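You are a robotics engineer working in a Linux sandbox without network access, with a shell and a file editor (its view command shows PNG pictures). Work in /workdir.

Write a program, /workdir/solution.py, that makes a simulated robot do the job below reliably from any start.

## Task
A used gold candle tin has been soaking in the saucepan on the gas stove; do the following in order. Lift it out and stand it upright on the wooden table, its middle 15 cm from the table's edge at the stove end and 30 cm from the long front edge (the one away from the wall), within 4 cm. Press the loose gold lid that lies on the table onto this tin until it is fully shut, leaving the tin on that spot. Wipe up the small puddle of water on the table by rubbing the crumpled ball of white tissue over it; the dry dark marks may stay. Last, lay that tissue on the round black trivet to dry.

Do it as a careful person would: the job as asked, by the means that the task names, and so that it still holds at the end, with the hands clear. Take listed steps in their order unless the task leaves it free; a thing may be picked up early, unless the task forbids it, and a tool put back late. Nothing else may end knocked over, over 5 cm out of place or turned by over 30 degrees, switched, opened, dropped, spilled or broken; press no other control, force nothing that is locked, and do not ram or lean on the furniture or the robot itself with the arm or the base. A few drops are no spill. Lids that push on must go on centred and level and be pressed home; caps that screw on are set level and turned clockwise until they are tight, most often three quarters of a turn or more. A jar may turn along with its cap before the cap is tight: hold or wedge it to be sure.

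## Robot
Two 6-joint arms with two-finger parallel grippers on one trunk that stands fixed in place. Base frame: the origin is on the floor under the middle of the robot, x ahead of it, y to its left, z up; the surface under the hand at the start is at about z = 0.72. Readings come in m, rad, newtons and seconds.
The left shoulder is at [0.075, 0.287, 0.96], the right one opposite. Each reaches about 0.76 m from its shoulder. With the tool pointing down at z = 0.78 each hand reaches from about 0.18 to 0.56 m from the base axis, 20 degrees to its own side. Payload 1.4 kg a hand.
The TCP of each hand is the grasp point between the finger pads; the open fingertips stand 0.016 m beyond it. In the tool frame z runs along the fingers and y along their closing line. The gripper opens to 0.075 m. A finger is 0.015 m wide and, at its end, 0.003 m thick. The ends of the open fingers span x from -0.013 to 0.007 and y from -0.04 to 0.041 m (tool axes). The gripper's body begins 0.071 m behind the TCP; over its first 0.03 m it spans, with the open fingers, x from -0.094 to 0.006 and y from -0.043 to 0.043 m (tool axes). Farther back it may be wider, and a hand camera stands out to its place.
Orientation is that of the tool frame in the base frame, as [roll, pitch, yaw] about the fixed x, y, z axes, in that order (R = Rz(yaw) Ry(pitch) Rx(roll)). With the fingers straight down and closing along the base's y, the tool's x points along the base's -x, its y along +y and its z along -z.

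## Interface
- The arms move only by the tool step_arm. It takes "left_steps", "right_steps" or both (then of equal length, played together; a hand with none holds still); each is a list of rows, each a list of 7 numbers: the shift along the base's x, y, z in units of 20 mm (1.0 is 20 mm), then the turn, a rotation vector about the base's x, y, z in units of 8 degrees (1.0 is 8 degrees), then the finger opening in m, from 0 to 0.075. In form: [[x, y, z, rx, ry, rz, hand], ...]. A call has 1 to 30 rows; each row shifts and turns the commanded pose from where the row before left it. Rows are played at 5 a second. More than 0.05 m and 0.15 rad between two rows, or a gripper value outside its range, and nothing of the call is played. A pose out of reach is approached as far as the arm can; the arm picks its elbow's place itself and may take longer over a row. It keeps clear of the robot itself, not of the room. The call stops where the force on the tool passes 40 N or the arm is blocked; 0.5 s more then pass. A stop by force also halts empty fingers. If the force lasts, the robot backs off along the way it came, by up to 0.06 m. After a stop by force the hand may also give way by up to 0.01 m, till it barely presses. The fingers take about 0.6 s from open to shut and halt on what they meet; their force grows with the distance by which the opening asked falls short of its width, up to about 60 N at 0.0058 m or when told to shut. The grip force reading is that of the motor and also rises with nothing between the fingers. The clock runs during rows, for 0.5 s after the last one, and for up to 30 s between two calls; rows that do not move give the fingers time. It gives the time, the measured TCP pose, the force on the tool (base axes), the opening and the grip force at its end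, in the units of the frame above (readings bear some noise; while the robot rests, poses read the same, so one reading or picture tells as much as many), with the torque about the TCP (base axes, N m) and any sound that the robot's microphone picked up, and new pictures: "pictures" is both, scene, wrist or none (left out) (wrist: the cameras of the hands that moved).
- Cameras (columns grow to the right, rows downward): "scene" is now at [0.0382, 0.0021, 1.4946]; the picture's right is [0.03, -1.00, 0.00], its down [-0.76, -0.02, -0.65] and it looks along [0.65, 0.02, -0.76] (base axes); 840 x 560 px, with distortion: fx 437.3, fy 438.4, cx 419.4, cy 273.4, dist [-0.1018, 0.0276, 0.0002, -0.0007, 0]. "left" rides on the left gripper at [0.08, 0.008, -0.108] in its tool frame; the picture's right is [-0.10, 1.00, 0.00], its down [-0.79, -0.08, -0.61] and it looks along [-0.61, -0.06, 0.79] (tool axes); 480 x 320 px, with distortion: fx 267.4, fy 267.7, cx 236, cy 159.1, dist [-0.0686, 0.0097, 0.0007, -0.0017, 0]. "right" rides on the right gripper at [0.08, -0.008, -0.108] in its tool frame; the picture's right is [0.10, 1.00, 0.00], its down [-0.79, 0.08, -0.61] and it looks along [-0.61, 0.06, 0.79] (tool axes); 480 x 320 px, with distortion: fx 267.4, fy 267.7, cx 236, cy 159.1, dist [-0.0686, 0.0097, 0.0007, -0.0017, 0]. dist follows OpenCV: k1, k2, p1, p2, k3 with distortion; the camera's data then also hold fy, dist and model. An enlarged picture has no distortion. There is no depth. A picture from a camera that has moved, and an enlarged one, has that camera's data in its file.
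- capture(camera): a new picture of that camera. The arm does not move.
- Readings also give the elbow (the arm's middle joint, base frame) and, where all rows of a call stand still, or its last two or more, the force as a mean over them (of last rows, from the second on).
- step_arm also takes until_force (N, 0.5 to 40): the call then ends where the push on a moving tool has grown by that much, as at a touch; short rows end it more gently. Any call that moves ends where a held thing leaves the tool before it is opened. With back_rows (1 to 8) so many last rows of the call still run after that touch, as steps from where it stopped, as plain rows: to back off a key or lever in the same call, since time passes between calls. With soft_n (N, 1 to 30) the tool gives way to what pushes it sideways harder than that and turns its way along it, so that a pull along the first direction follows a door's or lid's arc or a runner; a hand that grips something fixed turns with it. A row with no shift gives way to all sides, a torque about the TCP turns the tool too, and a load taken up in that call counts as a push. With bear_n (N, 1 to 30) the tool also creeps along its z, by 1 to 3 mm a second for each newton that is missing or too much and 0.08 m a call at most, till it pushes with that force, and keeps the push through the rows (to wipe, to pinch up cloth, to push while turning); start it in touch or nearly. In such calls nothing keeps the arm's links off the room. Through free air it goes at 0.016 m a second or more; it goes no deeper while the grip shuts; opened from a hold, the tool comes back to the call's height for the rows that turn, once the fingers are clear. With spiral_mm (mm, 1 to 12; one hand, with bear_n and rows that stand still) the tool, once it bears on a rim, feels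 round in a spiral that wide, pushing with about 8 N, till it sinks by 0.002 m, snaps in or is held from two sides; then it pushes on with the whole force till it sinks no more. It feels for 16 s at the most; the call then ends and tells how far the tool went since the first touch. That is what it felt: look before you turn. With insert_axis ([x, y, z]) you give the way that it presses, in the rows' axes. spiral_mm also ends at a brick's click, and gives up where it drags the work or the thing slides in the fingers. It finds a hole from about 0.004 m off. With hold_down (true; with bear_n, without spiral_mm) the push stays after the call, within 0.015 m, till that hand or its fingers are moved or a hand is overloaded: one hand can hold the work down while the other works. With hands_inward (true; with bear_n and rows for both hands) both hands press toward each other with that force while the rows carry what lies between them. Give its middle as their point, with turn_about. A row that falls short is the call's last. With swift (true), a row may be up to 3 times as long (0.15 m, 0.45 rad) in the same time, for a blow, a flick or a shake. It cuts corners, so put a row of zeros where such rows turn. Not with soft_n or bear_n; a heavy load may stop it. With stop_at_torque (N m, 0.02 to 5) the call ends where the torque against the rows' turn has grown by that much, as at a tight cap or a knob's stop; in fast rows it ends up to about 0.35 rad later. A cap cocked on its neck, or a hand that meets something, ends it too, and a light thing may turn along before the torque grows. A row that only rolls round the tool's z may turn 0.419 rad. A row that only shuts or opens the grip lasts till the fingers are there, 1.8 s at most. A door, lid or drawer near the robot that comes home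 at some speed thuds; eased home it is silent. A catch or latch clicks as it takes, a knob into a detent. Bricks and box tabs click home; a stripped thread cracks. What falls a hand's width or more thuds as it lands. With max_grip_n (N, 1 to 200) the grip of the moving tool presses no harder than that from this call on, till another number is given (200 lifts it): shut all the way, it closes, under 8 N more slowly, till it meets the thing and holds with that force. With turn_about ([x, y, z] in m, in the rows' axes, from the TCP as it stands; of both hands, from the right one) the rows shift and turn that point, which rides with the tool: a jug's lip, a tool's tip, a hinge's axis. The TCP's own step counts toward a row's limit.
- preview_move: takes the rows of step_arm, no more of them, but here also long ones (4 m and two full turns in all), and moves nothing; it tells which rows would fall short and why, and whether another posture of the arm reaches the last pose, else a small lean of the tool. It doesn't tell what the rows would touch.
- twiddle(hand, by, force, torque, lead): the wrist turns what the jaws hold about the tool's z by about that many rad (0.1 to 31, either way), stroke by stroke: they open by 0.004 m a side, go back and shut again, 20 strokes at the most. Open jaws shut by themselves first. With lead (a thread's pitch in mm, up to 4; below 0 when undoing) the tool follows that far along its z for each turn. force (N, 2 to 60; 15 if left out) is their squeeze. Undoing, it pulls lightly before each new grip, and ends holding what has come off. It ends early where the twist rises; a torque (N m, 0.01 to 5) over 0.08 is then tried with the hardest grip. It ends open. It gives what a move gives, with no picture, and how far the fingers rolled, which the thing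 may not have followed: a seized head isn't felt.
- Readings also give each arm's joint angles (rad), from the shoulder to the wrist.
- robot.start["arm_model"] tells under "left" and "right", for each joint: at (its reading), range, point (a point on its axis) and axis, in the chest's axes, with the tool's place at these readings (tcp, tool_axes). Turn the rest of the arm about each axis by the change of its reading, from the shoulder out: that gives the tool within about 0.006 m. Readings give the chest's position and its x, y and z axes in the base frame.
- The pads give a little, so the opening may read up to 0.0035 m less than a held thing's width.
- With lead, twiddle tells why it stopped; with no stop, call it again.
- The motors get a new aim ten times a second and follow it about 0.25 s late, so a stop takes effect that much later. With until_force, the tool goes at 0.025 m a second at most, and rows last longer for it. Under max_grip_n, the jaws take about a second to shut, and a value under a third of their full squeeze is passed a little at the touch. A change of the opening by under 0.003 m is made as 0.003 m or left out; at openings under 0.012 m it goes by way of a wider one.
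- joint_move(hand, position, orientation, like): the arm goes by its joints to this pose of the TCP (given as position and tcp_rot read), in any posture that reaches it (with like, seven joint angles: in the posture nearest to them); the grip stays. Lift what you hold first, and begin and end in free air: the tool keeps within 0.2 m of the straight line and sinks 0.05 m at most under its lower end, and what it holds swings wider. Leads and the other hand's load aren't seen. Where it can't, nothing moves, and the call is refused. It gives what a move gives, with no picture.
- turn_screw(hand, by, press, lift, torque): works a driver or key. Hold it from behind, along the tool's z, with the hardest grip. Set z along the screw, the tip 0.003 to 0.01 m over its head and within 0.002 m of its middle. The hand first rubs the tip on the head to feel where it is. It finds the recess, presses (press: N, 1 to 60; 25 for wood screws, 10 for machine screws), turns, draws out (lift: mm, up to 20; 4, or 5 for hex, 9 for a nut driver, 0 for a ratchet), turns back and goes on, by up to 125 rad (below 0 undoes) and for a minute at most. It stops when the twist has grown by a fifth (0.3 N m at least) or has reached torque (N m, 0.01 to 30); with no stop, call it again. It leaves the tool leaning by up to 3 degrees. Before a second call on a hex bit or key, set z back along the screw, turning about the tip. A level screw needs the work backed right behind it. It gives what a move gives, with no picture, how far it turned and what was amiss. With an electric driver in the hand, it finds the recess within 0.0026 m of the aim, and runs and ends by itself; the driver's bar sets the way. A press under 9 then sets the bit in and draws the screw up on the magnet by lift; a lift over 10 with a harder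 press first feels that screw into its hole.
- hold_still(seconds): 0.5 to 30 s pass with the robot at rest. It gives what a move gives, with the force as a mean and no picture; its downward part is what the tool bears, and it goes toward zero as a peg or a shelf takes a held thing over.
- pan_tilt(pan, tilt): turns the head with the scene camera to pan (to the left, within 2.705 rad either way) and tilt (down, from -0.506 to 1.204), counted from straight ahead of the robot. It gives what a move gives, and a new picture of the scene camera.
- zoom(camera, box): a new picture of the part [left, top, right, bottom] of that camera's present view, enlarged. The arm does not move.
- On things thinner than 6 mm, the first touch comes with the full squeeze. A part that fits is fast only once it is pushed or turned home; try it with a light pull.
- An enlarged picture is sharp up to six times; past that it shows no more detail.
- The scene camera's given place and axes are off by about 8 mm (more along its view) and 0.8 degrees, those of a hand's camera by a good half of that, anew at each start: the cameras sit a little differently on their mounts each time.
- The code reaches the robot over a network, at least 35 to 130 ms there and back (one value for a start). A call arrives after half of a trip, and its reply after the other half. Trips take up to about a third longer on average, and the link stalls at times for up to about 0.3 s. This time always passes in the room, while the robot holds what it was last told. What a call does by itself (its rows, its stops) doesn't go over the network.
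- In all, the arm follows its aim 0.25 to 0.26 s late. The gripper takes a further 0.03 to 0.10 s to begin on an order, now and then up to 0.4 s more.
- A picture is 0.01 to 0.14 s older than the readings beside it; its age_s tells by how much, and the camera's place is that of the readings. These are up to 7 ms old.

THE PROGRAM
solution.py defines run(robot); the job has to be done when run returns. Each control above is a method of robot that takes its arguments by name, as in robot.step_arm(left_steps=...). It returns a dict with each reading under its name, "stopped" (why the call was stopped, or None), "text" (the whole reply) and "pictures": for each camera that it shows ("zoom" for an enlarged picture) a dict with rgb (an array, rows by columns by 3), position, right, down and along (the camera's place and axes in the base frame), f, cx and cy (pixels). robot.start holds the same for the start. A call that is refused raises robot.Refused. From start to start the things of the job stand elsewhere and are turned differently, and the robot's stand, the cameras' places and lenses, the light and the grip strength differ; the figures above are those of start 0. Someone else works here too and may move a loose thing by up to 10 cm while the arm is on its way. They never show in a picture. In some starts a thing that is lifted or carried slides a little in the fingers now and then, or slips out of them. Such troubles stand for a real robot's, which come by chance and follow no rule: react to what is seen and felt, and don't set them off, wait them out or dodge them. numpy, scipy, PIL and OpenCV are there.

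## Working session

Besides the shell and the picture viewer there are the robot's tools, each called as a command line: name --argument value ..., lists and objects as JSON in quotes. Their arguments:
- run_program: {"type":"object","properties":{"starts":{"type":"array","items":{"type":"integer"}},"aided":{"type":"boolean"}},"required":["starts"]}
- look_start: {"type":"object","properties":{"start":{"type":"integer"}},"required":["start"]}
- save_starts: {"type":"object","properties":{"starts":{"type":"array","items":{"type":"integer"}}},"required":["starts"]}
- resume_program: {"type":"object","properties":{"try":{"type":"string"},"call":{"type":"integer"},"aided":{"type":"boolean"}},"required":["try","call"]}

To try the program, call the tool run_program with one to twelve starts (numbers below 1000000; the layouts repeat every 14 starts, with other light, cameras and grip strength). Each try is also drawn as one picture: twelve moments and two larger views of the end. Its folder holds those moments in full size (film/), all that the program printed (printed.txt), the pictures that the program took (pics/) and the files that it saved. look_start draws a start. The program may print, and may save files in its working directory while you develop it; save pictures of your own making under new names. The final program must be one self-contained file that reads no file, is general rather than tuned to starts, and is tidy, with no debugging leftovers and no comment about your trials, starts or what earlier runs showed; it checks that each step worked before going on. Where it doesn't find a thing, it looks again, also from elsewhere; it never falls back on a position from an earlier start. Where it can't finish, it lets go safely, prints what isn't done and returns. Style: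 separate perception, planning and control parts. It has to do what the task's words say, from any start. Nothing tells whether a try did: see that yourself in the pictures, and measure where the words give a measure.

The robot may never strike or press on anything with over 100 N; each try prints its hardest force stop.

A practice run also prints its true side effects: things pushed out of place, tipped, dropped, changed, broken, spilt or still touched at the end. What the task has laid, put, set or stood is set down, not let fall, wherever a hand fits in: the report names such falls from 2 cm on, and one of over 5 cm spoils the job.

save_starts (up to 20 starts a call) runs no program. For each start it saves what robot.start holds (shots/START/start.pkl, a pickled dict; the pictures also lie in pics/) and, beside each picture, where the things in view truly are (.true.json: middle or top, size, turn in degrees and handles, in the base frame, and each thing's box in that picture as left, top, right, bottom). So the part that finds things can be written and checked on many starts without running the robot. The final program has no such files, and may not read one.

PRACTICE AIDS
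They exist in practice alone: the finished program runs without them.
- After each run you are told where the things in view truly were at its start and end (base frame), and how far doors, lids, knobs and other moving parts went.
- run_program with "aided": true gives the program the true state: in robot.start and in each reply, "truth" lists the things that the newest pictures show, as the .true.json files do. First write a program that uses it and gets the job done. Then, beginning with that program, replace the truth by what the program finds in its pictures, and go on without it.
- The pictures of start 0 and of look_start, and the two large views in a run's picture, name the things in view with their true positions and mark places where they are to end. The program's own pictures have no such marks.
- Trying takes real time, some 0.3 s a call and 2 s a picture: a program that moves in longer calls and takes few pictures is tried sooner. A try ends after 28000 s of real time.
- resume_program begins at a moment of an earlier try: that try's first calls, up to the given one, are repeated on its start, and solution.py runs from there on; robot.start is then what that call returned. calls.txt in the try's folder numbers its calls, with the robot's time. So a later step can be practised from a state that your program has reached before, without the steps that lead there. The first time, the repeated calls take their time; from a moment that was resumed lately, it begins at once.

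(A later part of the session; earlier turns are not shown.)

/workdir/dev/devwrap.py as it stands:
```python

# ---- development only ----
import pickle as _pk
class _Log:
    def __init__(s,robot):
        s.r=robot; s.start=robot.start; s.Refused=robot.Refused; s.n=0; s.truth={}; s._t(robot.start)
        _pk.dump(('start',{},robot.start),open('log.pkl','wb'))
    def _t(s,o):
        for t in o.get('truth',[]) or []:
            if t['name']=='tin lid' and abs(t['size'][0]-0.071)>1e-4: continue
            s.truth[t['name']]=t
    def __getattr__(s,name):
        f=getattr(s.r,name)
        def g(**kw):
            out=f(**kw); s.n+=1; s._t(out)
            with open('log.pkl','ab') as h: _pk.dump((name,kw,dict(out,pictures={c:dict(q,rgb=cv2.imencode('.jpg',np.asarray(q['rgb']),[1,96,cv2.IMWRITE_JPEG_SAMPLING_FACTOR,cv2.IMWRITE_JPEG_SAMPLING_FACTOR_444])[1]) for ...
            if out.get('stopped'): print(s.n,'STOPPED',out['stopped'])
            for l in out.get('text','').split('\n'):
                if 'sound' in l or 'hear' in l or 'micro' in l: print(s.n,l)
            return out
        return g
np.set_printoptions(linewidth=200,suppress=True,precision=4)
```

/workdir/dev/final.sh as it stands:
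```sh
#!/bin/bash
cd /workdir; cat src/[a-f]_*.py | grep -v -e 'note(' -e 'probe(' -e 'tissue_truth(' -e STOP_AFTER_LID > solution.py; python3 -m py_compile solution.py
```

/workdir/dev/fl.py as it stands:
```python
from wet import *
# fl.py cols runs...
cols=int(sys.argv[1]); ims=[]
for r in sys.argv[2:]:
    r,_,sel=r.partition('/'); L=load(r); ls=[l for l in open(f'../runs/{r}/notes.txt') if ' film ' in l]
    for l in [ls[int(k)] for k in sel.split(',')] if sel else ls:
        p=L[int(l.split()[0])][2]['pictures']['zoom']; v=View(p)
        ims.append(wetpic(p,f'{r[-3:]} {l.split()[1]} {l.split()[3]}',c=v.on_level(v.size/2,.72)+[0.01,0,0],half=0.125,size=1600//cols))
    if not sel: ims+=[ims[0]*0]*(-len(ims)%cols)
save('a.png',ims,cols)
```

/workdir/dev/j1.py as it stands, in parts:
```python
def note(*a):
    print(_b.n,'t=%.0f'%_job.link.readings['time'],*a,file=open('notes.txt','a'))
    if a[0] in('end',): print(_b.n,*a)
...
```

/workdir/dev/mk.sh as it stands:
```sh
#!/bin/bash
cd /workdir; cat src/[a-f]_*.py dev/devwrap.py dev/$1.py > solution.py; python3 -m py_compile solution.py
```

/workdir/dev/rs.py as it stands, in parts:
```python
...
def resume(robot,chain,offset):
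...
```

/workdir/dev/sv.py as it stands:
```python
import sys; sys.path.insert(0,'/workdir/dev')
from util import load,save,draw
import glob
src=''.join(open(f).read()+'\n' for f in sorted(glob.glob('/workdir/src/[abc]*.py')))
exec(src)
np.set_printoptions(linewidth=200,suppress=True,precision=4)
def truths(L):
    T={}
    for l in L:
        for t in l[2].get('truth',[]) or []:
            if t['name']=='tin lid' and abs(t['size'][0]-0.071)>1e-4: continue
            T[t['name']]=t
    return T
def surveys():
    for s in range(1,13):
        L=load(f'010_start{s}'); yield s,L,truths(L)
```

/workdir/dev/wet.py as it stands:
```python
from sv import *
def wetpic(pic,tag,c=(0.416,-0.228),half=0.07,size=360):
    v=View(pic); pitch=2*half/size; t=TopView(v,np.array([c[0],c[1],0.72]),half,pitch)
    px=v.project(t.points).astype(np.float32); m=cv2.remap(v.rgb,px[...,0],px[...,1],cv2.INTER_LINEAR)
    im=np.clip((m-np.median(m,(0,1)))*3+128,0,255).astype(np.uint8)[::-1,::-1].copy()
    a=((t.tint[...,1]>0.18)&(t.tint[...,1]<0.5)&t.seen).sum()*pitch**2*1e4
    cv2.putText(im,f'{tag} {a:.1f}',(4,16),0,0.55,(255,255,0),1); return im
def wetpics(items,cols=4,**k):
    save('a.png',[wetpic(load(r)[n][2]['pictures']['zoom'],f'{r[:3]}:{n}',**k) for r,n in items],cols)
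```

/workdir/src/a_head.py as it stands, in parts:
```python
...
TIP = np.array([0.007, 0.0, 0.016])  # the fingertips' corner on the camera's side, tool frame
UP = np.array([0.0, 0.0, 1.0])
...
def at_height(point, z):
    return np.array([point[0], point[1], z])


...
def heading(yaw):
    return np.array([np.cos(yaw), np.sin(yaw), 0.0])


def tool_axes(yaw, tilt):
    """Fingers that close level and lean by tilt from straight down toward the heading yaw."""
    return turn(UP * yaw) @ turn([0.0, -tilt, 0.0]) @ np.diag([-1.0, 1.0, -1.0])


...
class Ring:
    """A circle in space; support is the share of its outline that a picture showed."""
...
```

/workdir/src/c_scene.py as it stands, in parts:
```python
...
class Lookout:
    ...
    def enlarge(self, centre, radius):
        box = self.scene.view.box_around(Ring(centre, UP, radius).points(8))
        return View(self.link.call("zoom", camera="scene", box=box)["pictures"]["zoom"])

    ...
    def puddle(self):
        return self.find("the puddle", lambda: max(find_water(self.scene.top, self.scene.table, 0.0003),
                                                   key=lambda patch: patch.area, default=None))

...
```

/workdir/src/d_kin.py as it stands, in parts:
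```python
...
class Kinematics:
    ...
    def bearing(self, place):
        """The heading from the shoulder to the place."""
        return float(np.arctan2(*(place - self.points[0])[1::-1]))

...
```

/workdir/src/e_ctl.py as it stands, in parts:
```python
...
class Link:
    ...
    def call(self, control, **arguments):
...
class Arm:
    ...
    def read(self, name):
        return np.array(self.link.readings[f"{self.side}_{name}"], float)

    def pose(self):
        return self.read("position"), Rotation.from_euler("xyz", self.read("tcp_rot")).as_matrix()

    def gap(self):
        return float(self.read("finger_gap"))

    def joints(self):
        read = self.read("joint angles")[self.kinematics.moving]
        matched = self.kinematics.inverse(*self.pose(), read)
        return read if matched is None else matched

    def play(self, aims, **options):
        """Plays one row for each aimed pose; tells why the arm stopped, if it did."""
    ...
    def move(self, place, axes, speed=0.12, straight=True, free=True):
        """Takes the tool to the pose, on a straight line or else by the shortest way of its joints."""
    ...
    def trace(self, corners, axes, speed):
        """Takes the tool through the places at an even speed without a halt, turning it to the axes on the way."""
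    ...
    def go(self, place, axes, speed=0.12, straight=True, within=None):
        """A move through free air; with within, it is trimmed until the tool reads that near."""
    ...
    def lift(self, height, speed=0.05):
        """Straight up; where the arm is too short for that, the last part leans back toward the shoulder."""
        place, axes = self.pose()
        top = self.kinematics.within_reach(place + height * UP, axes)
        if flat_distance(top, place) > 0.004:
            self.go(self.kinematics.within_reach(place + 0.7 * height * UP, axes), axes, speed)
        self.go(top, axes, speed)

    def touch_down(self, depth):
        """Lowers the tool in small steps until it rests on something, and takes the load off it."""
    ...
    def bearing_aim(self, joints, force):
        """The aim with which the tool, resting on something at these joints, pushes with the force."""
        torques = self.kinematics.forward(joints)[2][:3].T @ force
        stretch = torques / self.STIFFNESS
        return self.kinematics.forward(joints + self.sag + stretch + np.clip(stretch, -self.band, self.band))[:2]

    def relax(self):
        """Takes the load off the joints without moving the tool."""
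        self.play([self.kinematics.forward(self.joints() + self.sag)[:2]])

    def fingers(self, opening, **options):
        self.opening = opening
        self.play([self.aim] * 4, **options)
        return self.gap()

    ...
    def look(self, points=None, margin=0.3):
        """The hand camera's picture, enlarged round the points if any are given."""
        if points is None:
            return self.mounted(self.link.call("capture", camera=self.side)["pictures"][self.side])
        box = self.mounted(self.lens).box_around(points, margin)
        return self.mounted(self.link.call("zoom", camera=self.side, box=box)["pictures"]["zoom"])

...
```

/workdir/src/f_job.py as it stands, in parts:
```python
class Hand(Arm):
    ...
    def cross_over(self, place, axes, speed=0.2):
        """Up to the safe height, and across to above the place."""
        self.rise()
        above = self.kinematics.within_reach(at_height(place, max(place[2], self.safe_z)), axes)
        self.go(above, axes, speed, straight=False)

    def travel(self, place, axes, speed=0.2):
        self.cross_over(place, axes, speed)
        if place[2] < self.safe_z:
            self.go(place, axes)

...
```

run_program --starts '[69,80,18,16]' --aided true

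```text
start 69: the program ran to its end; ended at 491 s after 261 calls; force stops 0; side effects: none; picture: runs/057_start69/film.png
truly, at the start (base frame, m): used tin middle [0.389, 0.233, 0.775], turned -45.0 degrees; table middle top [0.601, -0.177, 0.72], turned -45.0 degrees; crumpled tissue middle [0.658, -0.157, 0.729], its own corners [[0.613, -0.15, 0.726], [0.663, -0.19, 0.72], [0.699, -0.158, 0.72], [0.656, -0.124, 0.721]], 61% lying open; trivet top [0.522, -0.368, 0.738], turned 44.0 degrees; saucepan middle [0.431, 0.176, 0.785], turned -57.0 degrees; tin lid middle [0.58, -0.042, 0.726], turned -45.0 degrees; gas knob middle [0.272, 0.213, 0.644], turned to -0.0 degrees (shut 0.0, open -120.0); trivet middle [0.522, -0.368, 0.729], turned 44.0 degrees
truly, at the end (base frame, m): used tin middle [0.449, -0.1, 0.747], turned -78.0 degrees; table middle top [0.601, -0.177, 0.72], turned -45.0 degrees; crumpled tissue middle [0.532, -0.357, 0.746], its own corners [[0.503, -0.348, 0.754], [0.547, -0.36, 0.738], [0.569, -0.362, 0.751], [0.529, -0.339, 0.74]], 24% lying open; trivet top [0.522, -0.368, 0.738], turned 44.0 degrees; saucepan middle [0.431, 0.176, 0.785], turned -57.0 degrees; trivet middle [0.522, -0.368, 0.729], turned 44.0 degrees; gas knob middle [0.272, 0.213, 0.644], turned to -0.0 degrees (shut 0.0, open -120.0)
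truly, parts that move: gas knob turns from 0 (shut) to -120 (open) degrees: -0 at the start, -0 to -0 on the way, -0 at the end; scale power button slides from 0 (shut) to 1 (open) mm: -0 at the start, -0 to -0 on the way, -0 at the end; scale tare button slides from 0 (shut) to 1 (open) mm: -0 at the start, -0 to -0 on the way, -0 at the end; lighter button slides from 0 (shut) to 4 (open) mm: -0 at the start, -0 to -0 on the way, -0 at the end; scale light button slides from 0 (shut) to 1 (open) mm: -0 at the start, -0 to -0 on the way, -0 at the end; notebook cover turns from 0 (shut) to 178 (open) degrees: -0 at the start, -0 to -0 on the way, -0 at the end
143 heard: snap
The soaked tissue leaves drops and a thin film on 15 square cm
261 end 6 snap

start 80: the program ran to its end; ended at 448 s after 220 calls; force stops 0; side effects: none; picture: runs/057_start80/film.png
truly, at the start (base frame, m): used tin middle [0.389, 0.233, 0.775], turned -45.0 degrees; table middle top [0.601, -0.177, 0.72], turned -45.0 degrees; crumpled tissue middle [0.658, -0.157, 0.729], its own corners [[0.613, -0.15, 0.726], [0.663, -0.19, 0.72], [0.699, -0.158, 0.72], [0.656, -0.124, 0.721]], 61% lying open; saucepan middle [0.431, 0.176, 0.785], turned -57.0 degrees; tin lid middle [0.58, -0.042, 0.726], turned -45.0 degrees; trivet middle [0.6, -0.356, 0.729], turned -152.0 degrees; gas knob middle [0.272, 0.213, 0.644], turned to -0.0 degrees (shut 0.0, open -120.0); lighter middle [0.69, -0.062, 0.726], turned -15.0 degrees
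truly, at the end (base frame, m): used tin middle [0.439, -0.087, 0.747], turned -86.0 degrees; table middle top [0.601, -0.177, 0.72], turned -45.0 degrees; crumpled tissue middle [0.616, -0.348, 0.744], its own corners [[0.589, -0.339, 0.755], [0.62, -0.362, 0.74], [0.66, -0.364, 0.738], [0.605, -0.326, 0.739]], 44% lying open; trivet top [0.6, -0.356, 0.738], turned -152.0 degrees; saucepan middle [0.431, 0.176, 0.785], turned -57.0 degrees; gas knob middle [0.272, 0.213, 0.644], turned to -0.0 degrees (shut 0.0, open -120.0)
truly, parts that move: gas knob turns from 0 (shut) to -120 (open) degrees: -0 at the start, -0 to -0 on the way, -0 at the end; lighter button slides from 0 (shut) to 4 (open) mm: -0 at the start, -0 to -0 on the way, -0 at the end; notebook cover turns from 0 (shut) to 178 (open) degrees: -0 at the start, -0 to -0 on the way, -0 at the end; scale power button slides from 0 (shut) to 1 (open) mm: -0 at the start, -0 to -0 on the way, -0 at the end
101 heard: snap
The soaked tissue leaves drops and a thin film on 13 square cm
220 end 6 snap

start 18: the program ran to its end; ended at 146 s after 83 calls; force stops 0; side effects: none; picture: runs/057_start18/film.png
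truly, at the start (base frame, m): used tin middle [0.389, 0.234, 0.775], turned -45.0 degrees; table middle top [0.601, -0.177, 0.72], turned -45.0 degrees; crumpled tissue middle [0.658, -0.156, 0.729], its own corners [[0.613, -0.15, 0.726], [0.663, -0.19, 0.72], [0.699, -0.158, 0.72], [0.656, -0.124, 0.721]], 61% lying open; trivet top [0.601, -0.442, 0.738], turned -17.0 degrees; saucepan middle [0.431, 0.176, 0.785], turned -57.0 degrees; gas knob middle [0.272, 0.213, 0.644], turned to -0.0 degrees (shut 0.0, open -120.0); tin lid middle [0.58, -0.042, 0.726], turned -45.0 degrees; pen cap middle [0.623, 0.198, 0.724], turned -108.0 degrees; bottle cap middle [0.691, 0.158, 0.772], turned -37.0 degrees; tin lid middle [0.677, 0.226, 0.769], turned -47.0 degrees; tin lid middle [0.704, 0.104, 0.769], turned -51.0 degrees; fineliner pen middle [0.66, 0.188, 0.724], turned -108.0 degrees; oil bottle middle [0.691, 0.158, 0.749], turned -37.0 degrees; candle tin middle [0.677, 0.226, 0.747], turned -47.0 degrees; tin lid middle [0.701, 0.036, 0.751], turned -43.0 degrees; bottle cap middle [0.716, 0.165, 0.772], turned 75.0 degrees
truly, at the end (base frame, m): used tin middle [0.389, 0.234, 0.775], turned -45.0 degrees; table middle top [0.601, -0.177, 0.72], turned -45.0 degrees; crumpled tissue middle [0.583, -0.45, 0.753], its own corners [[0.565, -0.44, 0.752], [0.568, -0.452, 0.755], [0.598, -0.46, 0.741], [0.593, -0.443, 0.741]], 14% lying open; trivet top [0.601, -0.442, 0.738], turned -17.0 degrees; saucepan middle [0.431, 0.176, 0.785], turned -57.0 degrees; gas knob middle [0.272, 0.213, 0.644], turned to -0.0 degrees (shut 0.0, open -120.0)
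truly, parts that move: gas knob turns from 0 (shut) to -120 (open) degrees: -0 at the start, -0 to -0 on the way, -0 at the end; scale power button slides from 0 (shut) to 1 (open) mm: -0 at the start, -0 to -0 on the way, -0 at the end; scale tare button slides from 0 (shut) to 1 (open) mm: -0 at the start, -0 to -0 on the way, -0 at the end; scale light button slides from 0 (shut) to 1 (open) mm: -0 at the start, -0 to -0 on the way, -0 at the end; lighter button slides from 0 (shut) to 4 (open) mm: -0 at the start, -0 to -0 on the way, -0 at the end; notebook cover turns from 0 (shut) to 178 (open) degrees: -0 at the start, -0 to -0 on the way, -0 at the end; thermometer power button slides from 0 (shut) to 1 (open) mm: -0 at the start, -0 to -0 on the way, -0 at the end

start 16: the program ran to its end; ended at 144 s after 86 calls; force stops 0; side effects: none; picture: runs/057_start16/film.png
truly, at the start (base frame, m): used tin middle [0.389, 0.233, 0.775], turned -45.0 degrees; table middle top [0.601, -0.177, 0.72], turned -45.0 degrees; crumpled tissue middle [0.658, -0.157, 0.729], its own corners [[0.613, -0.15, 0.726], [0.663, -0.19, 0.72], [0.699, -0.158, 0.72], [0.656, -0.124, 0.721]], 61% lying open; trivet top [0.583, -0.315, 0.738], turned 44.0 degrees; saucepan middle [0.431, 0.176, 0.785], turned -57.0 degrees; gas knob middle [0.272, 0.213, 0.644], turned to -0.0 degrees (shut 0.0, open -120.0); pen cap middle [0.623, 0.198, 0.724], turned -108.0 degrees; tin lid middle [0.58, -0.042, 0.726], turned -45.0 degrees; tin lid middle [0.677, 0.226, 0.769], turned -47.0 degrees; bottle cap middle [0.692, 0.158, 0.772], turned -37.0 degrees; fineliner pen middle [0.66, 0.187, 0.724], turned -108.0 degrees; candle tin middle [0.677, 0.226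, 0.747], turned -47.0 degrees; oil bottle middle [0.692, 0.158, 0.749], turned -37.0 degrees; trivet middle [0.583, -0.315, 0.729], turned 44.0 degrees; tin lid middle [0.704, 0.103, 0.769], turned -51.0 degrees; bottle cap middle [0.716, 0.165, 0.772], turned 75.0 degrees
truly, at the end (base frame, m): used tin middle [0.389, 0.233, 0.775], turned -45.0 degrees; table middle top [0.601, -0.177, 0.72], turned -45.0 degrees; crumpled tissue middle [0.559, -0.286, 0.746], its own corners [[0.575, -0.284, 0.743], [0.529, -0.274, 0.741], [0.547, -0.307, 0.751], [0.577, -0.297, 0.753]], 24% lying open; trivet top [0.583, -0.315, 0.738], turned 44.0 degrees; saucepan middle [0.431, 0.176, 0.785], turned -57.0 degrees; gas knob middle [0.272, 0.213, 0.644], turned to -0.0 degrees (shut 0.0, open -120.0)
truly, parts that move: gas knob turns from 0 (shut) to -120 (open) degrees: -0 at the start, -0 to -0 on the way, -0 at the end; scale power button slides from 0 (shut) to 1 (open) mm: -0 at the start, -0 to -0 on the way, -0 at the end; scale tare button slides from 0 (shut) to 1 (open) mm: -0 at the start, -0 to -0 on the way, -0 at the end; scale light button slides from 0 (shut) to 1 (open) mm: -0 at the start, -0 to -0 on the way, -0 at the end; lighter button slides from 0 (shut) to 4 (open) mm: -0 at the start, -0 to -0 on the way, -0 at the end; notebook cover turns from 0 (shut) to 178 (open) degrees: -0 at the start, -0 to -0 on the way, -0 at the end
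```

```bash
cd /workdir; grep -h -e pinched -e Setback runs/057_start18/notes.txt runs/057_start16/notes.txt; for r in runs/02[0-9]_* runs/030_* runs/031_* runs/032_*; do if grep -q -e ' film' $r/notes.txt 2>/dev/null; then echo "== $r: $(grep -h pinched $r/notes.txt | awk '{print $NF}' | tr '\n' ' ') | $(grep -h ' film' $r/notes.txt | cut -d' ' -f2,4,5 | tr '\n' ';')"; fi; done; cd dev; python3 fl.py 6 025_start29/0,-1 025_start32/0,-1 026_start18/0,-1 026_start32/0,-1 027_start18/0,-1 027_start32/0,-1
```

```text
22 t=36   pinched [ 0.6315 -0.1642  0.733 ] [  3.3   2.8 -11.2] 0.0016
45 t=79   pinched [ 0.6027 -0.468   0.7576] [ 3.3 -0.2 -3. ] 0.0018
68 t=121   pinched [ 0.5956 -0.481   0.754 ] [-1.5  0.8 -8.2] 0.0028
19 t=31   pinched [ 0.6291 -0.156   0.7437] [ 5.4  0.5 -0.5] 0.0018
45 t=76   pinched [ 0.5918 -0.3389  0.7583] [ 3.7 -1.1 -3.9] 0.0026
71 t=122   pinched [ 0.5625 -0.2876  0.7588] [ 1.4  3.1 -3.4] 0.0023
== runs/025_start32: 0.0015 0.0019  | t=231 22.8 of;t=357 24.2 of;t=397 26.0 of;
== runs/026_start18: 0.0016  | t=112 0 12.8;t=140 1 10.1;
== runs/026_start32: 0.0019  | t=91 0 7.6;t=119 1 13.1;
== runs/027_start18: 0.0016  | t=74 0 15.6;t=98 1 13.2;t=122 2 10.0;t=146 3 8.1;
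== runs/027_start32: 0.0019  | t=105 0 8.0;t=128 1 7.8;t=152 2 4.5;t=176 3 5.4;
== runs/028_start29: 0.0016  | t=258 14.9 of;t=283 15.0 of;t=308 15.5 of;t=334 15.9 of;t=359 17.2 of;t=385 17.3 of;t=410 19.3 of;t=436 21.4 of;t=462 22.1 of;
== runs/028_start36: 0.0018  | t=263 17.7 of;t=288 19.3 of;t=314 17.5 of;t=339 15.9 of;t=365 16.5 of;t=390 16.3 of;t=415 17.1 of;t=440 16.7 of;t=465 18.0 of;
== runs/028_start37: 0.0018  | t=263 13.6 of;t=289 16.1 of;t=315 14.2 of;t=340 19.4 of;t=366 20.9 of;t=392 21.0 of;t=418 21.1 of;t=444 20.0 of;t=470 20.4 of;
== runs/028_start40: 0.0015  | t=270 15.3 of;t=295 16.9 of;t=320 13.8 of;t=344 16.0 of;t=370 19.5 of;t=394 19.9 of;t=419 14.6 of;t=444 15.9 of;t=469 17.2 of;
== runs/029_start18: 0.0016  | t=96 W 14.0;t=121 W 12.0;t=150 D 12.2;t=176 W 12.3;
== runs/029_start32: 0.0015  | t=127 D 4.6;t=153 W 16.9;
== runs/031_start18: 0.0008  | t=106 rub0 11.5;t=131 rub1 15.2;t=157 rub2 16.2;
== runs/031_start32: 0.0015  | t=96 soaked 16.8;t=126 rub1 16.8;
== runs/032_start18: 0.0016  | t=144 after 6.0;
== runs/032_start32: 0.0015  | t=106 rub0 14.2;t=132 rub1 13.2;t=148 squeezed 13.2;Traceback (most recent call last):
  File "/workdir/dev/fl.py", line 5, in <module>
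    r,_,sel=r.partition('/'); L=load(r); ls=[l for l in open(f'../runs/{r}/notes.txt') if ' film ' in l]
                                ~~~~^^^
  File "/workdir/dev/util.py", line 6, in load
    with open(f'/workdir/runs/{run}/log.pkl','rb') as h:
         ~~~~^^^^^^^^^^^^^^^^^^^^^^^^^^^^^^^^^^^^^
FileNotFoundError: [Errno 2] No such file or directory: '/workdir/runs/025_start29/log.pkl'
```

View /workdir/dev/a.png

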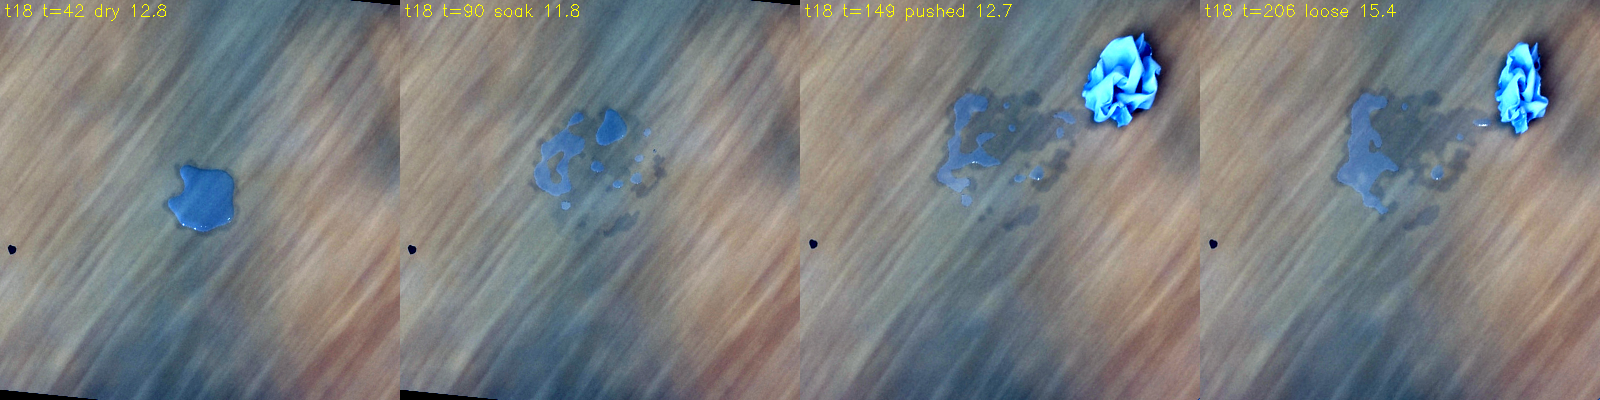

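```bash
cd /workdir; cat > dev/k7.py <<'E'
exec(open('/workdir/dev/rs.py').read())
def run(robot):
    job=resume(robot,[('049_start18',58)],[0.0204,-0.0153,-0.0021]); hand,lo,W,r=job.right,job.lookout,job.puddle.centre,np.radians
    tin=Ring(np.array([0.6,0.1,0.77]),UP,0.03); yaw=hand.kinematics.bearing(W); H=heading(yaw); S=heading(yaw+np.pi/2); ax=tool_axes(yaw,r(35)); T=ax@TIP
    def truth(): hand.look(); return np.array(_b.truth['crumpled tissue']['centre'])
    def film(tag):
        hand.cross_over(W+0.2*heading(yaw-1.1),tool_axes(yaw,r(12))); lo.enlarge(hand.pose()[0]-hand.offset-0.03*UP,0.06); f=lo.film(W,tin); note('film',tag,round(f.area*1e4,1)); return f
    G=at_height(truth(),0.72+hand.offset[2])-T
    hand.fingers(0.065); hand.go(G+0.02*UP,ax,0.06); hand.go(G+0.004*UP,ax,0.04); hand.touch_down(0.02); G[2]=hand.pose()[0][2]; hand.fingers(0.014)
    D=G-0.09*S-0.06*H; hand.trace([D],ax,0.06); hand.look()
    note('gap',hand.fingers(0.0,max_grip_n=200),hand.read('grip_force')); job.link.call('hold_still',seconds=4); hand.look(); hand.lift(0.03); job.link.call('hold_still',seconds=10); hand.look(); note('gap',hand.gap(),hand.read('grip_force'))
    film('squeezed')
    ax=tool_axes(yaw,r(5)); T=ax@[0,0,0.016]; D=W+hand.offset-0.07*H+0.02*S-T
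    hand.travel(D+0.008*UP,ax); hand.fingers(0.04); hand.lift(0.04); hand.fingers(0.0); c=truth(); D=at_height(c-T,D[2])
    hand.go(D+0.02*UP,ax,0.05); hand.move(D-0.004*UP,ax,0.03,free=False); hand.play([hand.bearing_aim(hand.joints(),-22*UP)]*25); note('press',hand.pose()[0]-D,hand.read('ft_force')); hand.look()
    hand.relax(); hand.trace([D-0.06*S-0.008*UP],ax,0.04); hand.relax(); hand.lift(0.04); film('pressed')
E
dev/mk.sh k7
```

```text
(no output)
```

resume_program --try "049_start18" --call 58 --aided true

```text
start 18: the program ran to its end; ended at 183 s after 40 calls; force stops 0; side effects: none; picture: runs/058_start18/film.png
truly, at the start (base frame, m): used tin middle [0.389, 0.234, 0.775], turned -45.0 degrees; table middle top [0.601, -0.177, 0.72], turned -45.0 degrees; crumpled tissue middle [0.658, -0.156, 0.729], its own corners [[0.613, -0.15, 0.726], [0.663, -0.19, 0.72], [0.699, -0.158, 0.72], [0.656, -0.124, 0.721]], 61% lying open; trivet top [0.601, -0.442, 0.738], turned -17.0 degrees; saucepan middle [0.431, 0.176, 0.785], turned -57.0 degrees; gas knob middle [0.272, 0.213, 0.644], turned to -0.0 degrees (shut 0.0, open -120.0); tin lid middle [0.58, -0.042, 0.726], turned -45.0 degrees; pen cap middle [0.623, 0.198, 0.724], turned -108.0 degrees; bottle cap middle [0.691, 0.158, 0.772], turned -37.0 degrees; tin lid middle [0.677, 0.226, 0.769], turned -47.0 degrees; tin lid middle [0.704, 0.104, 0.769], turned -51.0 degrees; fineliner pen middle [0.66, 0.188, 0.724], turned -108.0 degrees; oil bottle middle [0.691, 0.158, 0.749], turned -37.0 degrees; candle tin middle [0.677, 0.226, 0.747], turned -47.0 degrees; tin lid middle [0.701, 0.036, 0.751], turned -43.0 degrees; bottle cap middle [0.716, 0.165,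 0.772], turned 75.0 degrees
truly, at the end (base frame, m): used tin middle [0.389, 0.234, 0.775], turned -45.0 degrees; table middle top [0.601, -0.177, 0.72], turned -45.0 degrees; crumpled tissue middle [0.36, -0.247, 0.724], its own corners [[0.33, -0.235, 0.723], [0.366, -0.268, 0.723], [0.39, -0.249, 0.725], [0.371, -0.235, 0.722]], 24% lying open; trivet top [0.601, -0.442, 0.738], turned -17.0 degrees; trivet middle [0.601, -0.442, 0.729], turned -17.0 degrees; tin lid middle [0.58, -0.042, 0.726], turned -45.0 degrees; lighter middle [0.69, -0.062, 0.726], turned -15.0 degrees; scale power button middle [0.842, -0.195, 0.744], slid to -0.0 (shut 0.0, open 0.001); scale tare button middle [0.855, -0.205, 0.744], slid to -0.0 (shut 0.0, open 0.001); saucepan middle [0.431, 0.176, 0.785], turned -57.0 degrees; paper tissue middle [0.921, -0.334, 0.72], its own corners [[0.861, -0.374, 0.72], [0.958, -0.396, 0.72], [0.981, -0.293, 0.72], [0.883, -0.271, 0.72]], 100% lying open; wooden stick middle [0.835, -0.08, 0.765], turned -63.0 degrees; notebook cover middle [0.939, -0.389, 0.726], turned to -0.0 degrees (shut 0.0, open 178.0); notebook middle [0.939, -0.389, 0.723], turned -30.0 degrees; plastic bowl middle [0.78, -0.033, 0.742], turned -45.0 degrees; kitchen scale middle [0.87, -0.136, 0.741], turned -37.0 degrees
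truly, parts that move: gas knob turns from 0 (shut) to -120 (open) degrees: -0 at the start, -0 to -0 on the way, -0 at the end; scale power button slides from 0 (shut) to 1 (open) mm: -0 at the start, -0 to -0 on the way, -0 at the end; scale tare button slides from 0 (shut) to 1 (open) mm: -0 at the start, -0 to -0 on the way, -0 at the end; notebook cover turns from 0 (shut) to 178 (open) degrees: -0 at the start, -0 to -0 on the way, -0 at the end
```

```bash
cd /workdir/dev; cut -c1-100 ../runs/058_start18/notes.txt; python3 fl.py 4 049_start18/0,1 058_start18
```

```text
13 t=132 gap 0.0028 8.1
18 t=149 gap 0.0028 7.8
22 t=153 film squeezed 10.8
31 t=172 press [-0.0021 -0.0003  0.0013] [ 0.4 -0.7 23.4]
40 t=182 film pressed 10.7
```

View /workdir/dev/a.png

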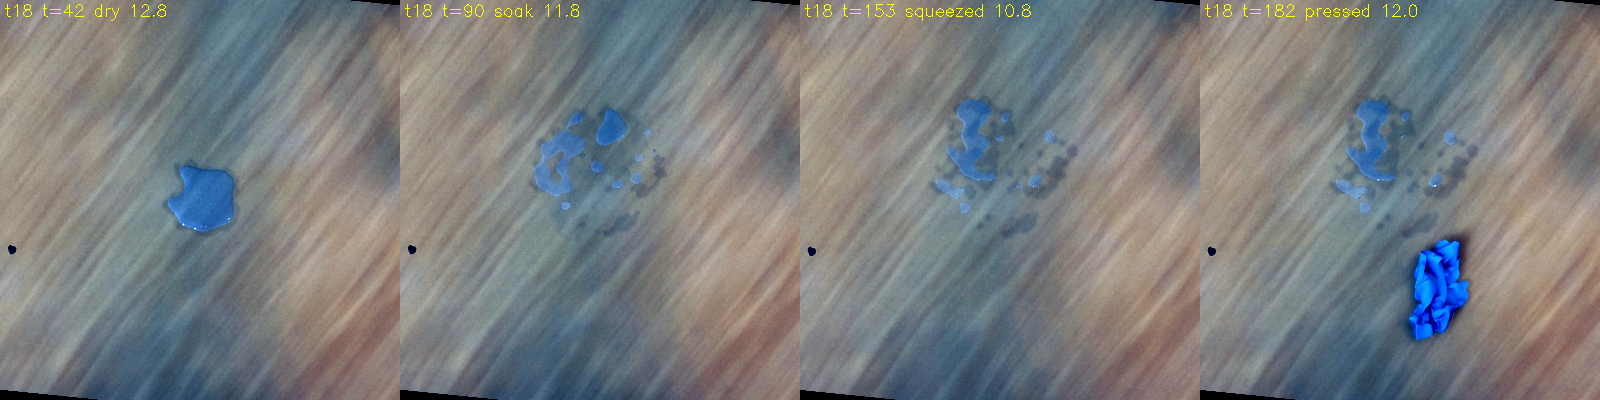

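```bash
cd /workdir; dev/final.sh; rm -rf src_bak3; cp -r src src_bak3; md5sum solution.py; awk 'length>120' solution.py; grep -n -e 'note(' -e truth -e probe\( solution.py
```

```text
8ecc3eeeebf935e4bb82c908b9d0e369  solution.py
```

run_program --starts '[104,105,106,107,108,109]'

```text
start 104: the program ran to its end; ended at 432 s after 211 calls; force stops 0; side effects: none; picture: runs/059_start104/film.png
truly, at the start (base frame, m): used tin middle [0.389, 0.234, 0.775], turned -45.0 degrees; table middle top [0.601, -0.177, 0.72], turned -45.0 degrees; crumpled tissue middle [0.658, -0.156, 0.729], its own corners [[0.613, -0.15, 0.726], [0.663, -0.19, 0.72], [0.699, -0.158, 0.72], [0.656, -0.124, 0.721]], 61% lying open; trivet top [0.527, -0.437, 0.738], turned -136.0 degrees; saucepan middle [0.431, 0.176, 0.785], turned -57.0 degrees; gas knob middle [0.272, 0.213, 0.644], turned to -0.0 degrees (shut 0.0, open -120.0); pen cap middle [0.623, 0.198, 0.724], turned -108.0 degrees; tin lid middle [0.58, -0.042, 0.726], turned -45.0 degrees; tin lid middle [0.677, 0.226, 0.769], turned -47.0 degrees; bottle cap middle [0.691, 0.158, 0.772], turned -37.0 degrees; fineliner pen middle [0.66, 0.188, 0.724], turned -108.0 degrees; candle tin middle [0.677, 0.226, 0.747], turned -47.0 degrees; oil bottle middle [0.691, 0.158, 0.749], turned -37.0 degrees; tin lid middle [0.704, 0.104, 0.769], turned -51.0 degrees; bottle cap middle [0.716, 0.165, 0.772], turned 75.0 degrees; bottle cap middle [0.712, 0.326, 0.907], turned -45.0 degrees
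truly, at the end (base frame, m): used tin middle [0.452, -0.094, 0.747], turned -84.0 degrees; table middle top [0.601, -0.177, 0.72], turned -45.0 degrees; crumpled tissue middle [0.539, -0.432, 0.748], its own corners [[0.526, -0.413, 0.764], [0.525, -0.438, 0.746], [0.552, -0.453, 0.741], [0.559, -0.427, 0.74]], 24% lying open; trivet top [0.527, -0.437, 0.738], turned -136.0 degrees; saucepan middle [0.431, 0.176, 0.785], turned -57.0 degrees; trivet middle [0.527, -0.437, 0.729], turned -136.0 degrees; gas knob middle [0.272, 0.213, 0.644], turned to -0.0 degrees (shut 0.0, open -120.0)
truly, parts that move: gas knob turns from 0 (shut) to -120 (open) degrees: -0 at the start, -0 to -0 on the way, -0 at the end; lighter button slides from 0 (shut) to 4 (open) mm: -0 at the start, -0 to -0 on the way, -0 at the end; scale power button slides from 0 (shut) to 1 (open) mm: -0 at the start, -0 to -0 on the way, -0 at the end; notebook cover turns from 0 (shut) to 178 (open) degrees: -0 at the start, -0 to -0 on the way, -0 at the end
The soaked tissue leaves drops and a thin film on 10 square cm

start 105: the program ran to its end; ended at 454 s after 225 calls; force stops 0; side effects: none; picture: runs/059_start105/film.png
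truly, at the start (base frame, m): used tin middle [0.389, 0.233, 0.775], turned -45.0 degrees; table middle top [0.601, -0.177, 0.72], turned -45.0 degrees; crumpled tissue middle [0.658, -0.157, 0.729], its own corners [[0.613, -0.15, 0.726], [0.663, -0.19, 0.72], [0.699, -0.158, 0.72], [0.656, -0.124, 0.721]], 61% lying open; trivet top [0.545, -0.445, 0.738], turned -167.0 degrees; saucepan middle [0.431, 0.176, 0.785], turned -57.0 degrees; tin lid middle [0.58, -0.042, 0.726], turned -45.0 degrees; gas knob middle [0.272, 0.213, 0.644], turned to -0.0 degrees (shut 0.0, open -120.0); lighter middle [0.69, -0.062, 0.726], turned -15.0 degrees; trivet middle [0.545, -0.445, 0.729], turned -167.0 degrees
truly, at the end (base frame, m): used tin middle [0.447, -0.088, 0.747], turned 2.0 degrees; table middle top [0.601, -0.177, 0.72], turned -45.0 degrees; crumpled tissue middle [0.558, -0.433, 0.745], its own corners [[0.541, -0.405, 0.756], [0.546, -0.445, 0.74], [0.569, -0.454, 0.743], [0.561, -0.43, 0.74]], 26% lying open; trivet top [0.545, -0.445, 0.738], turned -167.0 degrees; saucepan middle [0.431, 0.176, 0.785], turned -57.0 degrees; trivet middle [0.545, -0.445, 0.729], turned -167.0 degrees; gas knob middle [0.272, 0.213, 0.644], turned to -0.0 degrees (shut 0.0, open -120.0)
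truly, parts that move: gas knob turns from 0 (shut) to -120 (open) degrees: -0 at the start, -0 to -0 on the way, -0 at the end; lighter button slides from 0 (shut) to 4 (open) mm: -0 at the start, -0 to -0 on the way, -0 at the end; notebook cover turns from 0 (shut) to 178 (open) degrees: -0 at the start, -0 to -0 on the way, -0 at the end
Setback: the tin is not where the left hand expects it
The soaked tissue leaves drops and a thin film on 15 square cm

start 106: the program ran to its end; ended at 443 s after 226 calls; force stops 0; side effects: none; picture: runs/059_start106/film.png
truly, at the start (base frame, m): used tin middle [0.389, 0.233, 0.775], turned -45.0 degrees; table middle top [0.601, -0.177, 0.72], turned -45.0 degrees; crumpled tissue middle [0.658, -0.157, 0.729], its own corners [[0.613, -0.15, 0.726], [0.663, -0.19, 0.72], [0.699, -0.158, 0.72], [0.656, -0.124, 0.721]], 61% lying open; saucepan middle [0.431, 0.176, 0.785], turned -57.0 degrees; gas knob middle [0.272, 0.213, 0.644], turned to -0.0 degrees (shut 0.0, open -120.0); pen cap middle [0.623, 0.198, 0.724], turned -108.0 degrees; trivet middle [0.564, -0.346, 0.729], turned -20.0 degrees; tin lid middle [0.58, -0.042, 0.726], turned -45.0 degrees; tin lid middle [0.677, 0.226, 0.769], turned -47.0 degrees; bottle cap middle [0.692, 0.158, 0.772], turned -37.0 degrees; candle tin middle [0.677, 0.226, 0.747], turned -47.0 degrees; fineliner pen middle [0.66, 0.187, 0.724], turned -108.0 degrees; oil bottle middle [0.692, 0.158, 0.749], turned -37.0 degrees; tin lid middle [0.704, 0.103, 0.769], turned -51.0 degrees; bottle cap middle [0.716, 0.165, 0.772], turned 75.0 degrees; candle tin middle [0.704, 0.103, 0.747], turned -51.0 degrees
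truly, at the end (base frame, m): used tin middle [0.453, -0.086, 0.747], turned -148.0 degrees; table middle top [0.601, -0.177, 0.72], turned -45.0 degrees; crumpled tissue middle [0.591, -0.358, 0.747], its own corners [[0.567, -0.382, 0.748], [0.583, -0.346, 0.753], [0.593, -0.338, 0.741], [0.601, -0.372, 0.761]], 30% lying open; trivet top [0.564, -0.346, 0.738], turned -20.0 degrees; saucepan middle [0.431, 0.176, 0.785], turned -57.0 degrees; gas knob middle [0.272, 0.213, 0.644], turned to -0.0 degrees (shut 0.0, open -120.0); trivet middle [0.564, -0.346, 0.729], turned -20.0 degrees
truly, parts that move: gas knob turns from 0 (shut) to -120 (open) degrees: -0 at the start, -0 to -0 on the way, -0 at the end; lighter button slides from 0 (shut) to 4 (open) mm: -0 at the start, -0 to -0 on the way, -0 at the end; notebook cover turns from 0 (shut) to 178 (open) degrees: -0 at the start, -0 to -0 on the way, -0 at the end
Setback: the tin is not where the left hand expects it
The soaked tissue leaves drops and a thin film on 12 square cm

start 107: the program ran to its end; ended at 482 s after 253 calls; force stops 0; side effects: none; picture: runs/059_start107/film.png
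truly, at the start (base frame, m): used tin middle [0.389, 0.233, 0.775], turned -45.0 degrees; table middle top [0.601, -0.177, 0.72], turned -45.0 degrees; crumpled tissue middle [0.658, -0.157, 0.729], its own corners [[0.613, -0.15, 0.726], [0.663, -0.19, 0.72], [0.699, -0.158, 0.72], [0.656, -0.124, 0.721]], 61% lying open; trivet top [0.598, -0.319, 0.738], turned 108.0 degrees; saucepan middle [0.431, 0.176, 0.785], turned -57.0 degrees; gas knob middle [0.272, 0.213, 0.644], turned to -0.0 degrees (shut 0.0, open -120.0); tin lid middle [0.58, -0.042, 0.726], turned -45.0 degrees; pen cap middle [0.623, 0.198, 0.724], turned -108.0 degrees; bottle cap middle [0.692, 0.158, 0.772], turned -37.0 degrees; tin lid middle [0.677, 0.226, 0.769], turned -47.0 degrees; tin lid middle [0.704, 0.103, 0.769], turned -51.0 degrees; fineliner pen middle [0.66, 0.187, 0.724], turned -108.0 degrees; trivet middle [0.598, -0.319, 0.729], turned 108.0 degrees; oil bottle middle [0.692, 0.158, 0.749], turned -37.0 degrees; candle tin middle [0.677, 0.226, 0.747], turned -47.0 degrees; tin lid middle [0.701, 0.035, 0.751], turned -43.0 degrees
truly, at the end (base frame, m): used tin middle [0.45, -0.101, 0.747], turned -74.0 degrees; table middle top [0.601, -0.177, 0.72], turned -45.0 degrees; crumpled tissue middle [0.601, -0.321, 0.749], its own corners [[0.573, -0.318, 0.754], [0.607, -0.311, 0.751], [0.618, -0.326, 0.746], [0.603, -0.316, 0.764]], 18% lying open; trivet top [0.598, -0.319, 0.738], turned 108.0 degrees; saucepan middle [0.431, 0.176, 0.785], turned -57.0 degrees; gas knob middle [0.272, 0.213, 0.644], turned to -0.0 degrees (shut 0.0, open -120.0)
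truly, parts that move: gas knob turns from 0 (shut) to -120 (open) degrees: -0 at the start, -0 to -0 on the way, -0 at the end; lighter button slides from 0 (shut) to 4 (open) mm: -0 at the start, -0 to -0 on the way, -0 at the end; notebook cover turns from 0 (shut) to 178 (open) degrees: -0 at the start, -0 to -0 on the way, -0 at the end
Setback: the tin is not where the left hand expects it
Setback: the lid is not where the right hand expects it
The soaked tissue leaves drops and a thin film on 8 square cm

start 108: the program ran to its end; ended at 393 s after 188 calls; force stops 0; side effects: none; picture: runs/059_start108/film.png
truly, at the start (base frame, m): used tin middle [0.389, 0.233, 0.775], turned -45.0 degrees; table middle top [0.601, -0.177, 0.72], turned -45.0 degrees; crumpled tissue middle [0.658, -0.157, 0.729], its own corners [[0.613, -0.15, 0.726], [0.663, -0.19, 0.72], [0.699, -0.158, 0.72], [0.656, -0.124, 0.721]], 61% lying open; trivet top [0.6, -0.356, 0.738], turned -152.0 degrees; tin lid middle [0.58, -0.042, 0.726], turned -45.0 degrees; saucepan middle [0.431, 0.176, 0.785], turned -57.0 degrees; trivet middle [0.6, -0.356, 0.729], turned -152.0 degrees; lighter middle [0.69, -0.062, 0.726], turned -15.0 degrees; tin lid middle [0.701, 0.035, 0.751], turned -43.0 degrees; candle tin middle [0.701, 0.035, 0.738], turned -43.0 degrees; gas knob middle [0.272, 0.213, 0.644], turned to -0.0 degrees (shut 0.0, open -120.0); tin lid middle [0.704, 0.103, 0.769], turned -51.0 degrees
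truly, at the end (base frame, m): used tin middle [0.449, -0.082, 0.747], turned -83.0 degrees; table middle top [0.601, -0.177, 0.72], turned -45.0 degrees; crumpled tissue middle [0.604, -0.347, 0.746], its own corners [[0.581, -0.325, 0.752], [0.594, -0.357, 0.743], [0.619, -0.357, 0.745], [0.609, -0.346, 0.738]], 27% lying open; trivet top [0.6, -0.356, 0.738], turned -152.0 degrees; saucepan middle [0.431, 0.176, 0.785], turned -57.0 degrees; gas knob middle [0.272, 0.213, 0.644], turned to -0.0 degrees (shut 0.0, open -120.0)
truly, parts that move: gas knob turns from 0 (shut) to -120 (open) degrees: -0 at the start, -0 to -0 on the way, -0 at the end; lighter button slides from 0 (shut) to 4 (open) mm: -0 at the start, -0 to -0 on the way, -0 at the end; scale power button slides from 0 (shut) to 1 (open) mm: -0 at the start, -0 to -0 on the way, -0 at the end; scale tare button slides from 0 (shut) to 1 (open) mm: -0 at the start, -0 to -0 on the way, -0 at the end; notebook cover turns from 0 (shut) to 178 (open) degrees: -0 at the start, -0 to -0 on the way, -0 at the end
The soaked tissue leaves drops and a thin film on 16 square cm

start 109: the program ran to its end; ended at 427 s after 214 calls; force stops 0; side effects: none; picture: runs/059_start109/film.png
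truly, at the start (base frame, m): used tin middle [0.389, 0.234, 0.775], turned -45.0 degrees; table middle top [0.601, -0.177, 0.72], turned -45.0 degrees; crumpled tissue middle [0.658, -0.156, 0.729], its own corners [[0.613, -0.15, 0.726], [0.663, -0.19, 0.72], [0.699, -0.158, 0.72], [0.656, -0.124, 0.721]], 61% lying open; trivet top [0.574, -0.348, 0.738], turned 13.0 degrees; saucepan middle [0.431, 0.176, 0.785], turned -57.0 degrees; gas knob middle [0.272, 0.213, 0.644], turned to -0.0 degrees (shut 0.0, open -120.0); tin lid middle [0.58, -0.042, 0.726], turned -45.0 degrees; trivet middle [0.574, -0.348, 0.729], turned 13.0 degrees
truly, at the end (base frame, m): used tin middle [0.446, -0.092, 0.747], turned -88.0 degrees; table middle top [0.601, -0.177, 0.72], turned -45.0 degrees; crumpled tissue middle [0.598, -0.332, 0.746], its own corners [[0.578, -0.317, 0.757], [0.611, -0.329, 0.738], [0.616, -0.367, 0.747], [0.598, -0.311, 0.738]], 27% lying open; trivet top [0.574, -0.348, 0.738], turned 13.0 degrees; saucepan middle [0.431, 0.176, 0.785], turned -57.0 degrees; gas knob middle [0.272, 0.213, 0.644], turned to -0.0 degrees (shut 0.0, open -120.0); trivet middle [0.574, -0.348, 0.729], turned 13.0 degrees
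truly, parts that move: gas knob turns from 0 (shut) to -120 (open) degrees: -0 at the start, -0 to -0 on the way, -0 at the end; lighter button slides from 0 (shut) to 4 (open) mm: -0 at the start, -0 to -0 on the way, -0 at the end; scale power button slides from 0 (shut) to 1 (open) mm: -0 at the start, -0 to -0 on the way, -0 at the end; notebook cover turns from 0 (shut) to 178 (open) degrees: -0 at the start, -0 to -0 on the way, -0 at the end
The soaked tissue leaves drops and a thin film on 16 square cm
```

```bash
cd /workdir; md5sum solution.py; wc -l solution.py; ls; ls runs 2>/dev/null | tail -12; cat dev/fin.py
```

```text
8ecc3eeeebf935e4bb82c908b9d0e369  solution.py
1572 solution.py
__pycache__
dev
pics
runs
shots
solution.py
src
src_bak1
src_bak2
src_bak3
src_old
start0
056_start18
057_start16
057_start18
057_start69
057_start80
058_start18
059_start104
059_start105
059_start106
059_start107
059_start108
059_start109
# fin.py runs... : tin, puddle at each look, tissue on trivet from the program's own pictures
from sv import *
import json,os
ims=[]; N=220
for r in sys.argv[1:]:
    P=[]
    for f in sorted(glob.glob(f'../runs/{r}/pics/*_zoom.png')):
        p=json.load(open(f[:-3]+'json'))
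        if p['position'][2]>1.3: p['rgb']=cv2.imread(f)[...,::-1]; v=View(p); p['c']=v.on_level(v.size/2,.72); P.append(p)
    films=[p for p in P if p['f']<2350 and flat_distance(p['c'],[0.425,-0.228])<0.075]
    def crop(p,s):
        h,w=p['rgb'].shape[:2]; return cv2.resize(p['rgb'][h//2-s:h//2+s,w//2-s:w//2+s],(N,N),interpolation=cv2.INTER_AREA).copy()
    def enh(m): return np.clip((m-np.median(m,(0,1)))*3+128,0,255).astype(np.uint8)
    mid=[enh(crop(f,220)) for f in films[:1]+films[1:][-4:]]; mid+=[np.zeros((N,N,3),np.uint8)]*(5-len(mid))
    row=[crop(P[-3],170)]+mid+[crop(P[-2],280)]
    cv2.putText(row[0],r,(4,16),0,0.55,(255,255,0),1); ims+=row
save('a.png',ims,7)
```

```bash
cd /workdir/dev; python3 fin.py 059_start104 059_start105 059_start106 059_start107 059_start108 059_start109; ls -la a.png
```

```text
-rw-r--r-- 1 agent agent 2796686 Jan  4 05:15 a.png
```

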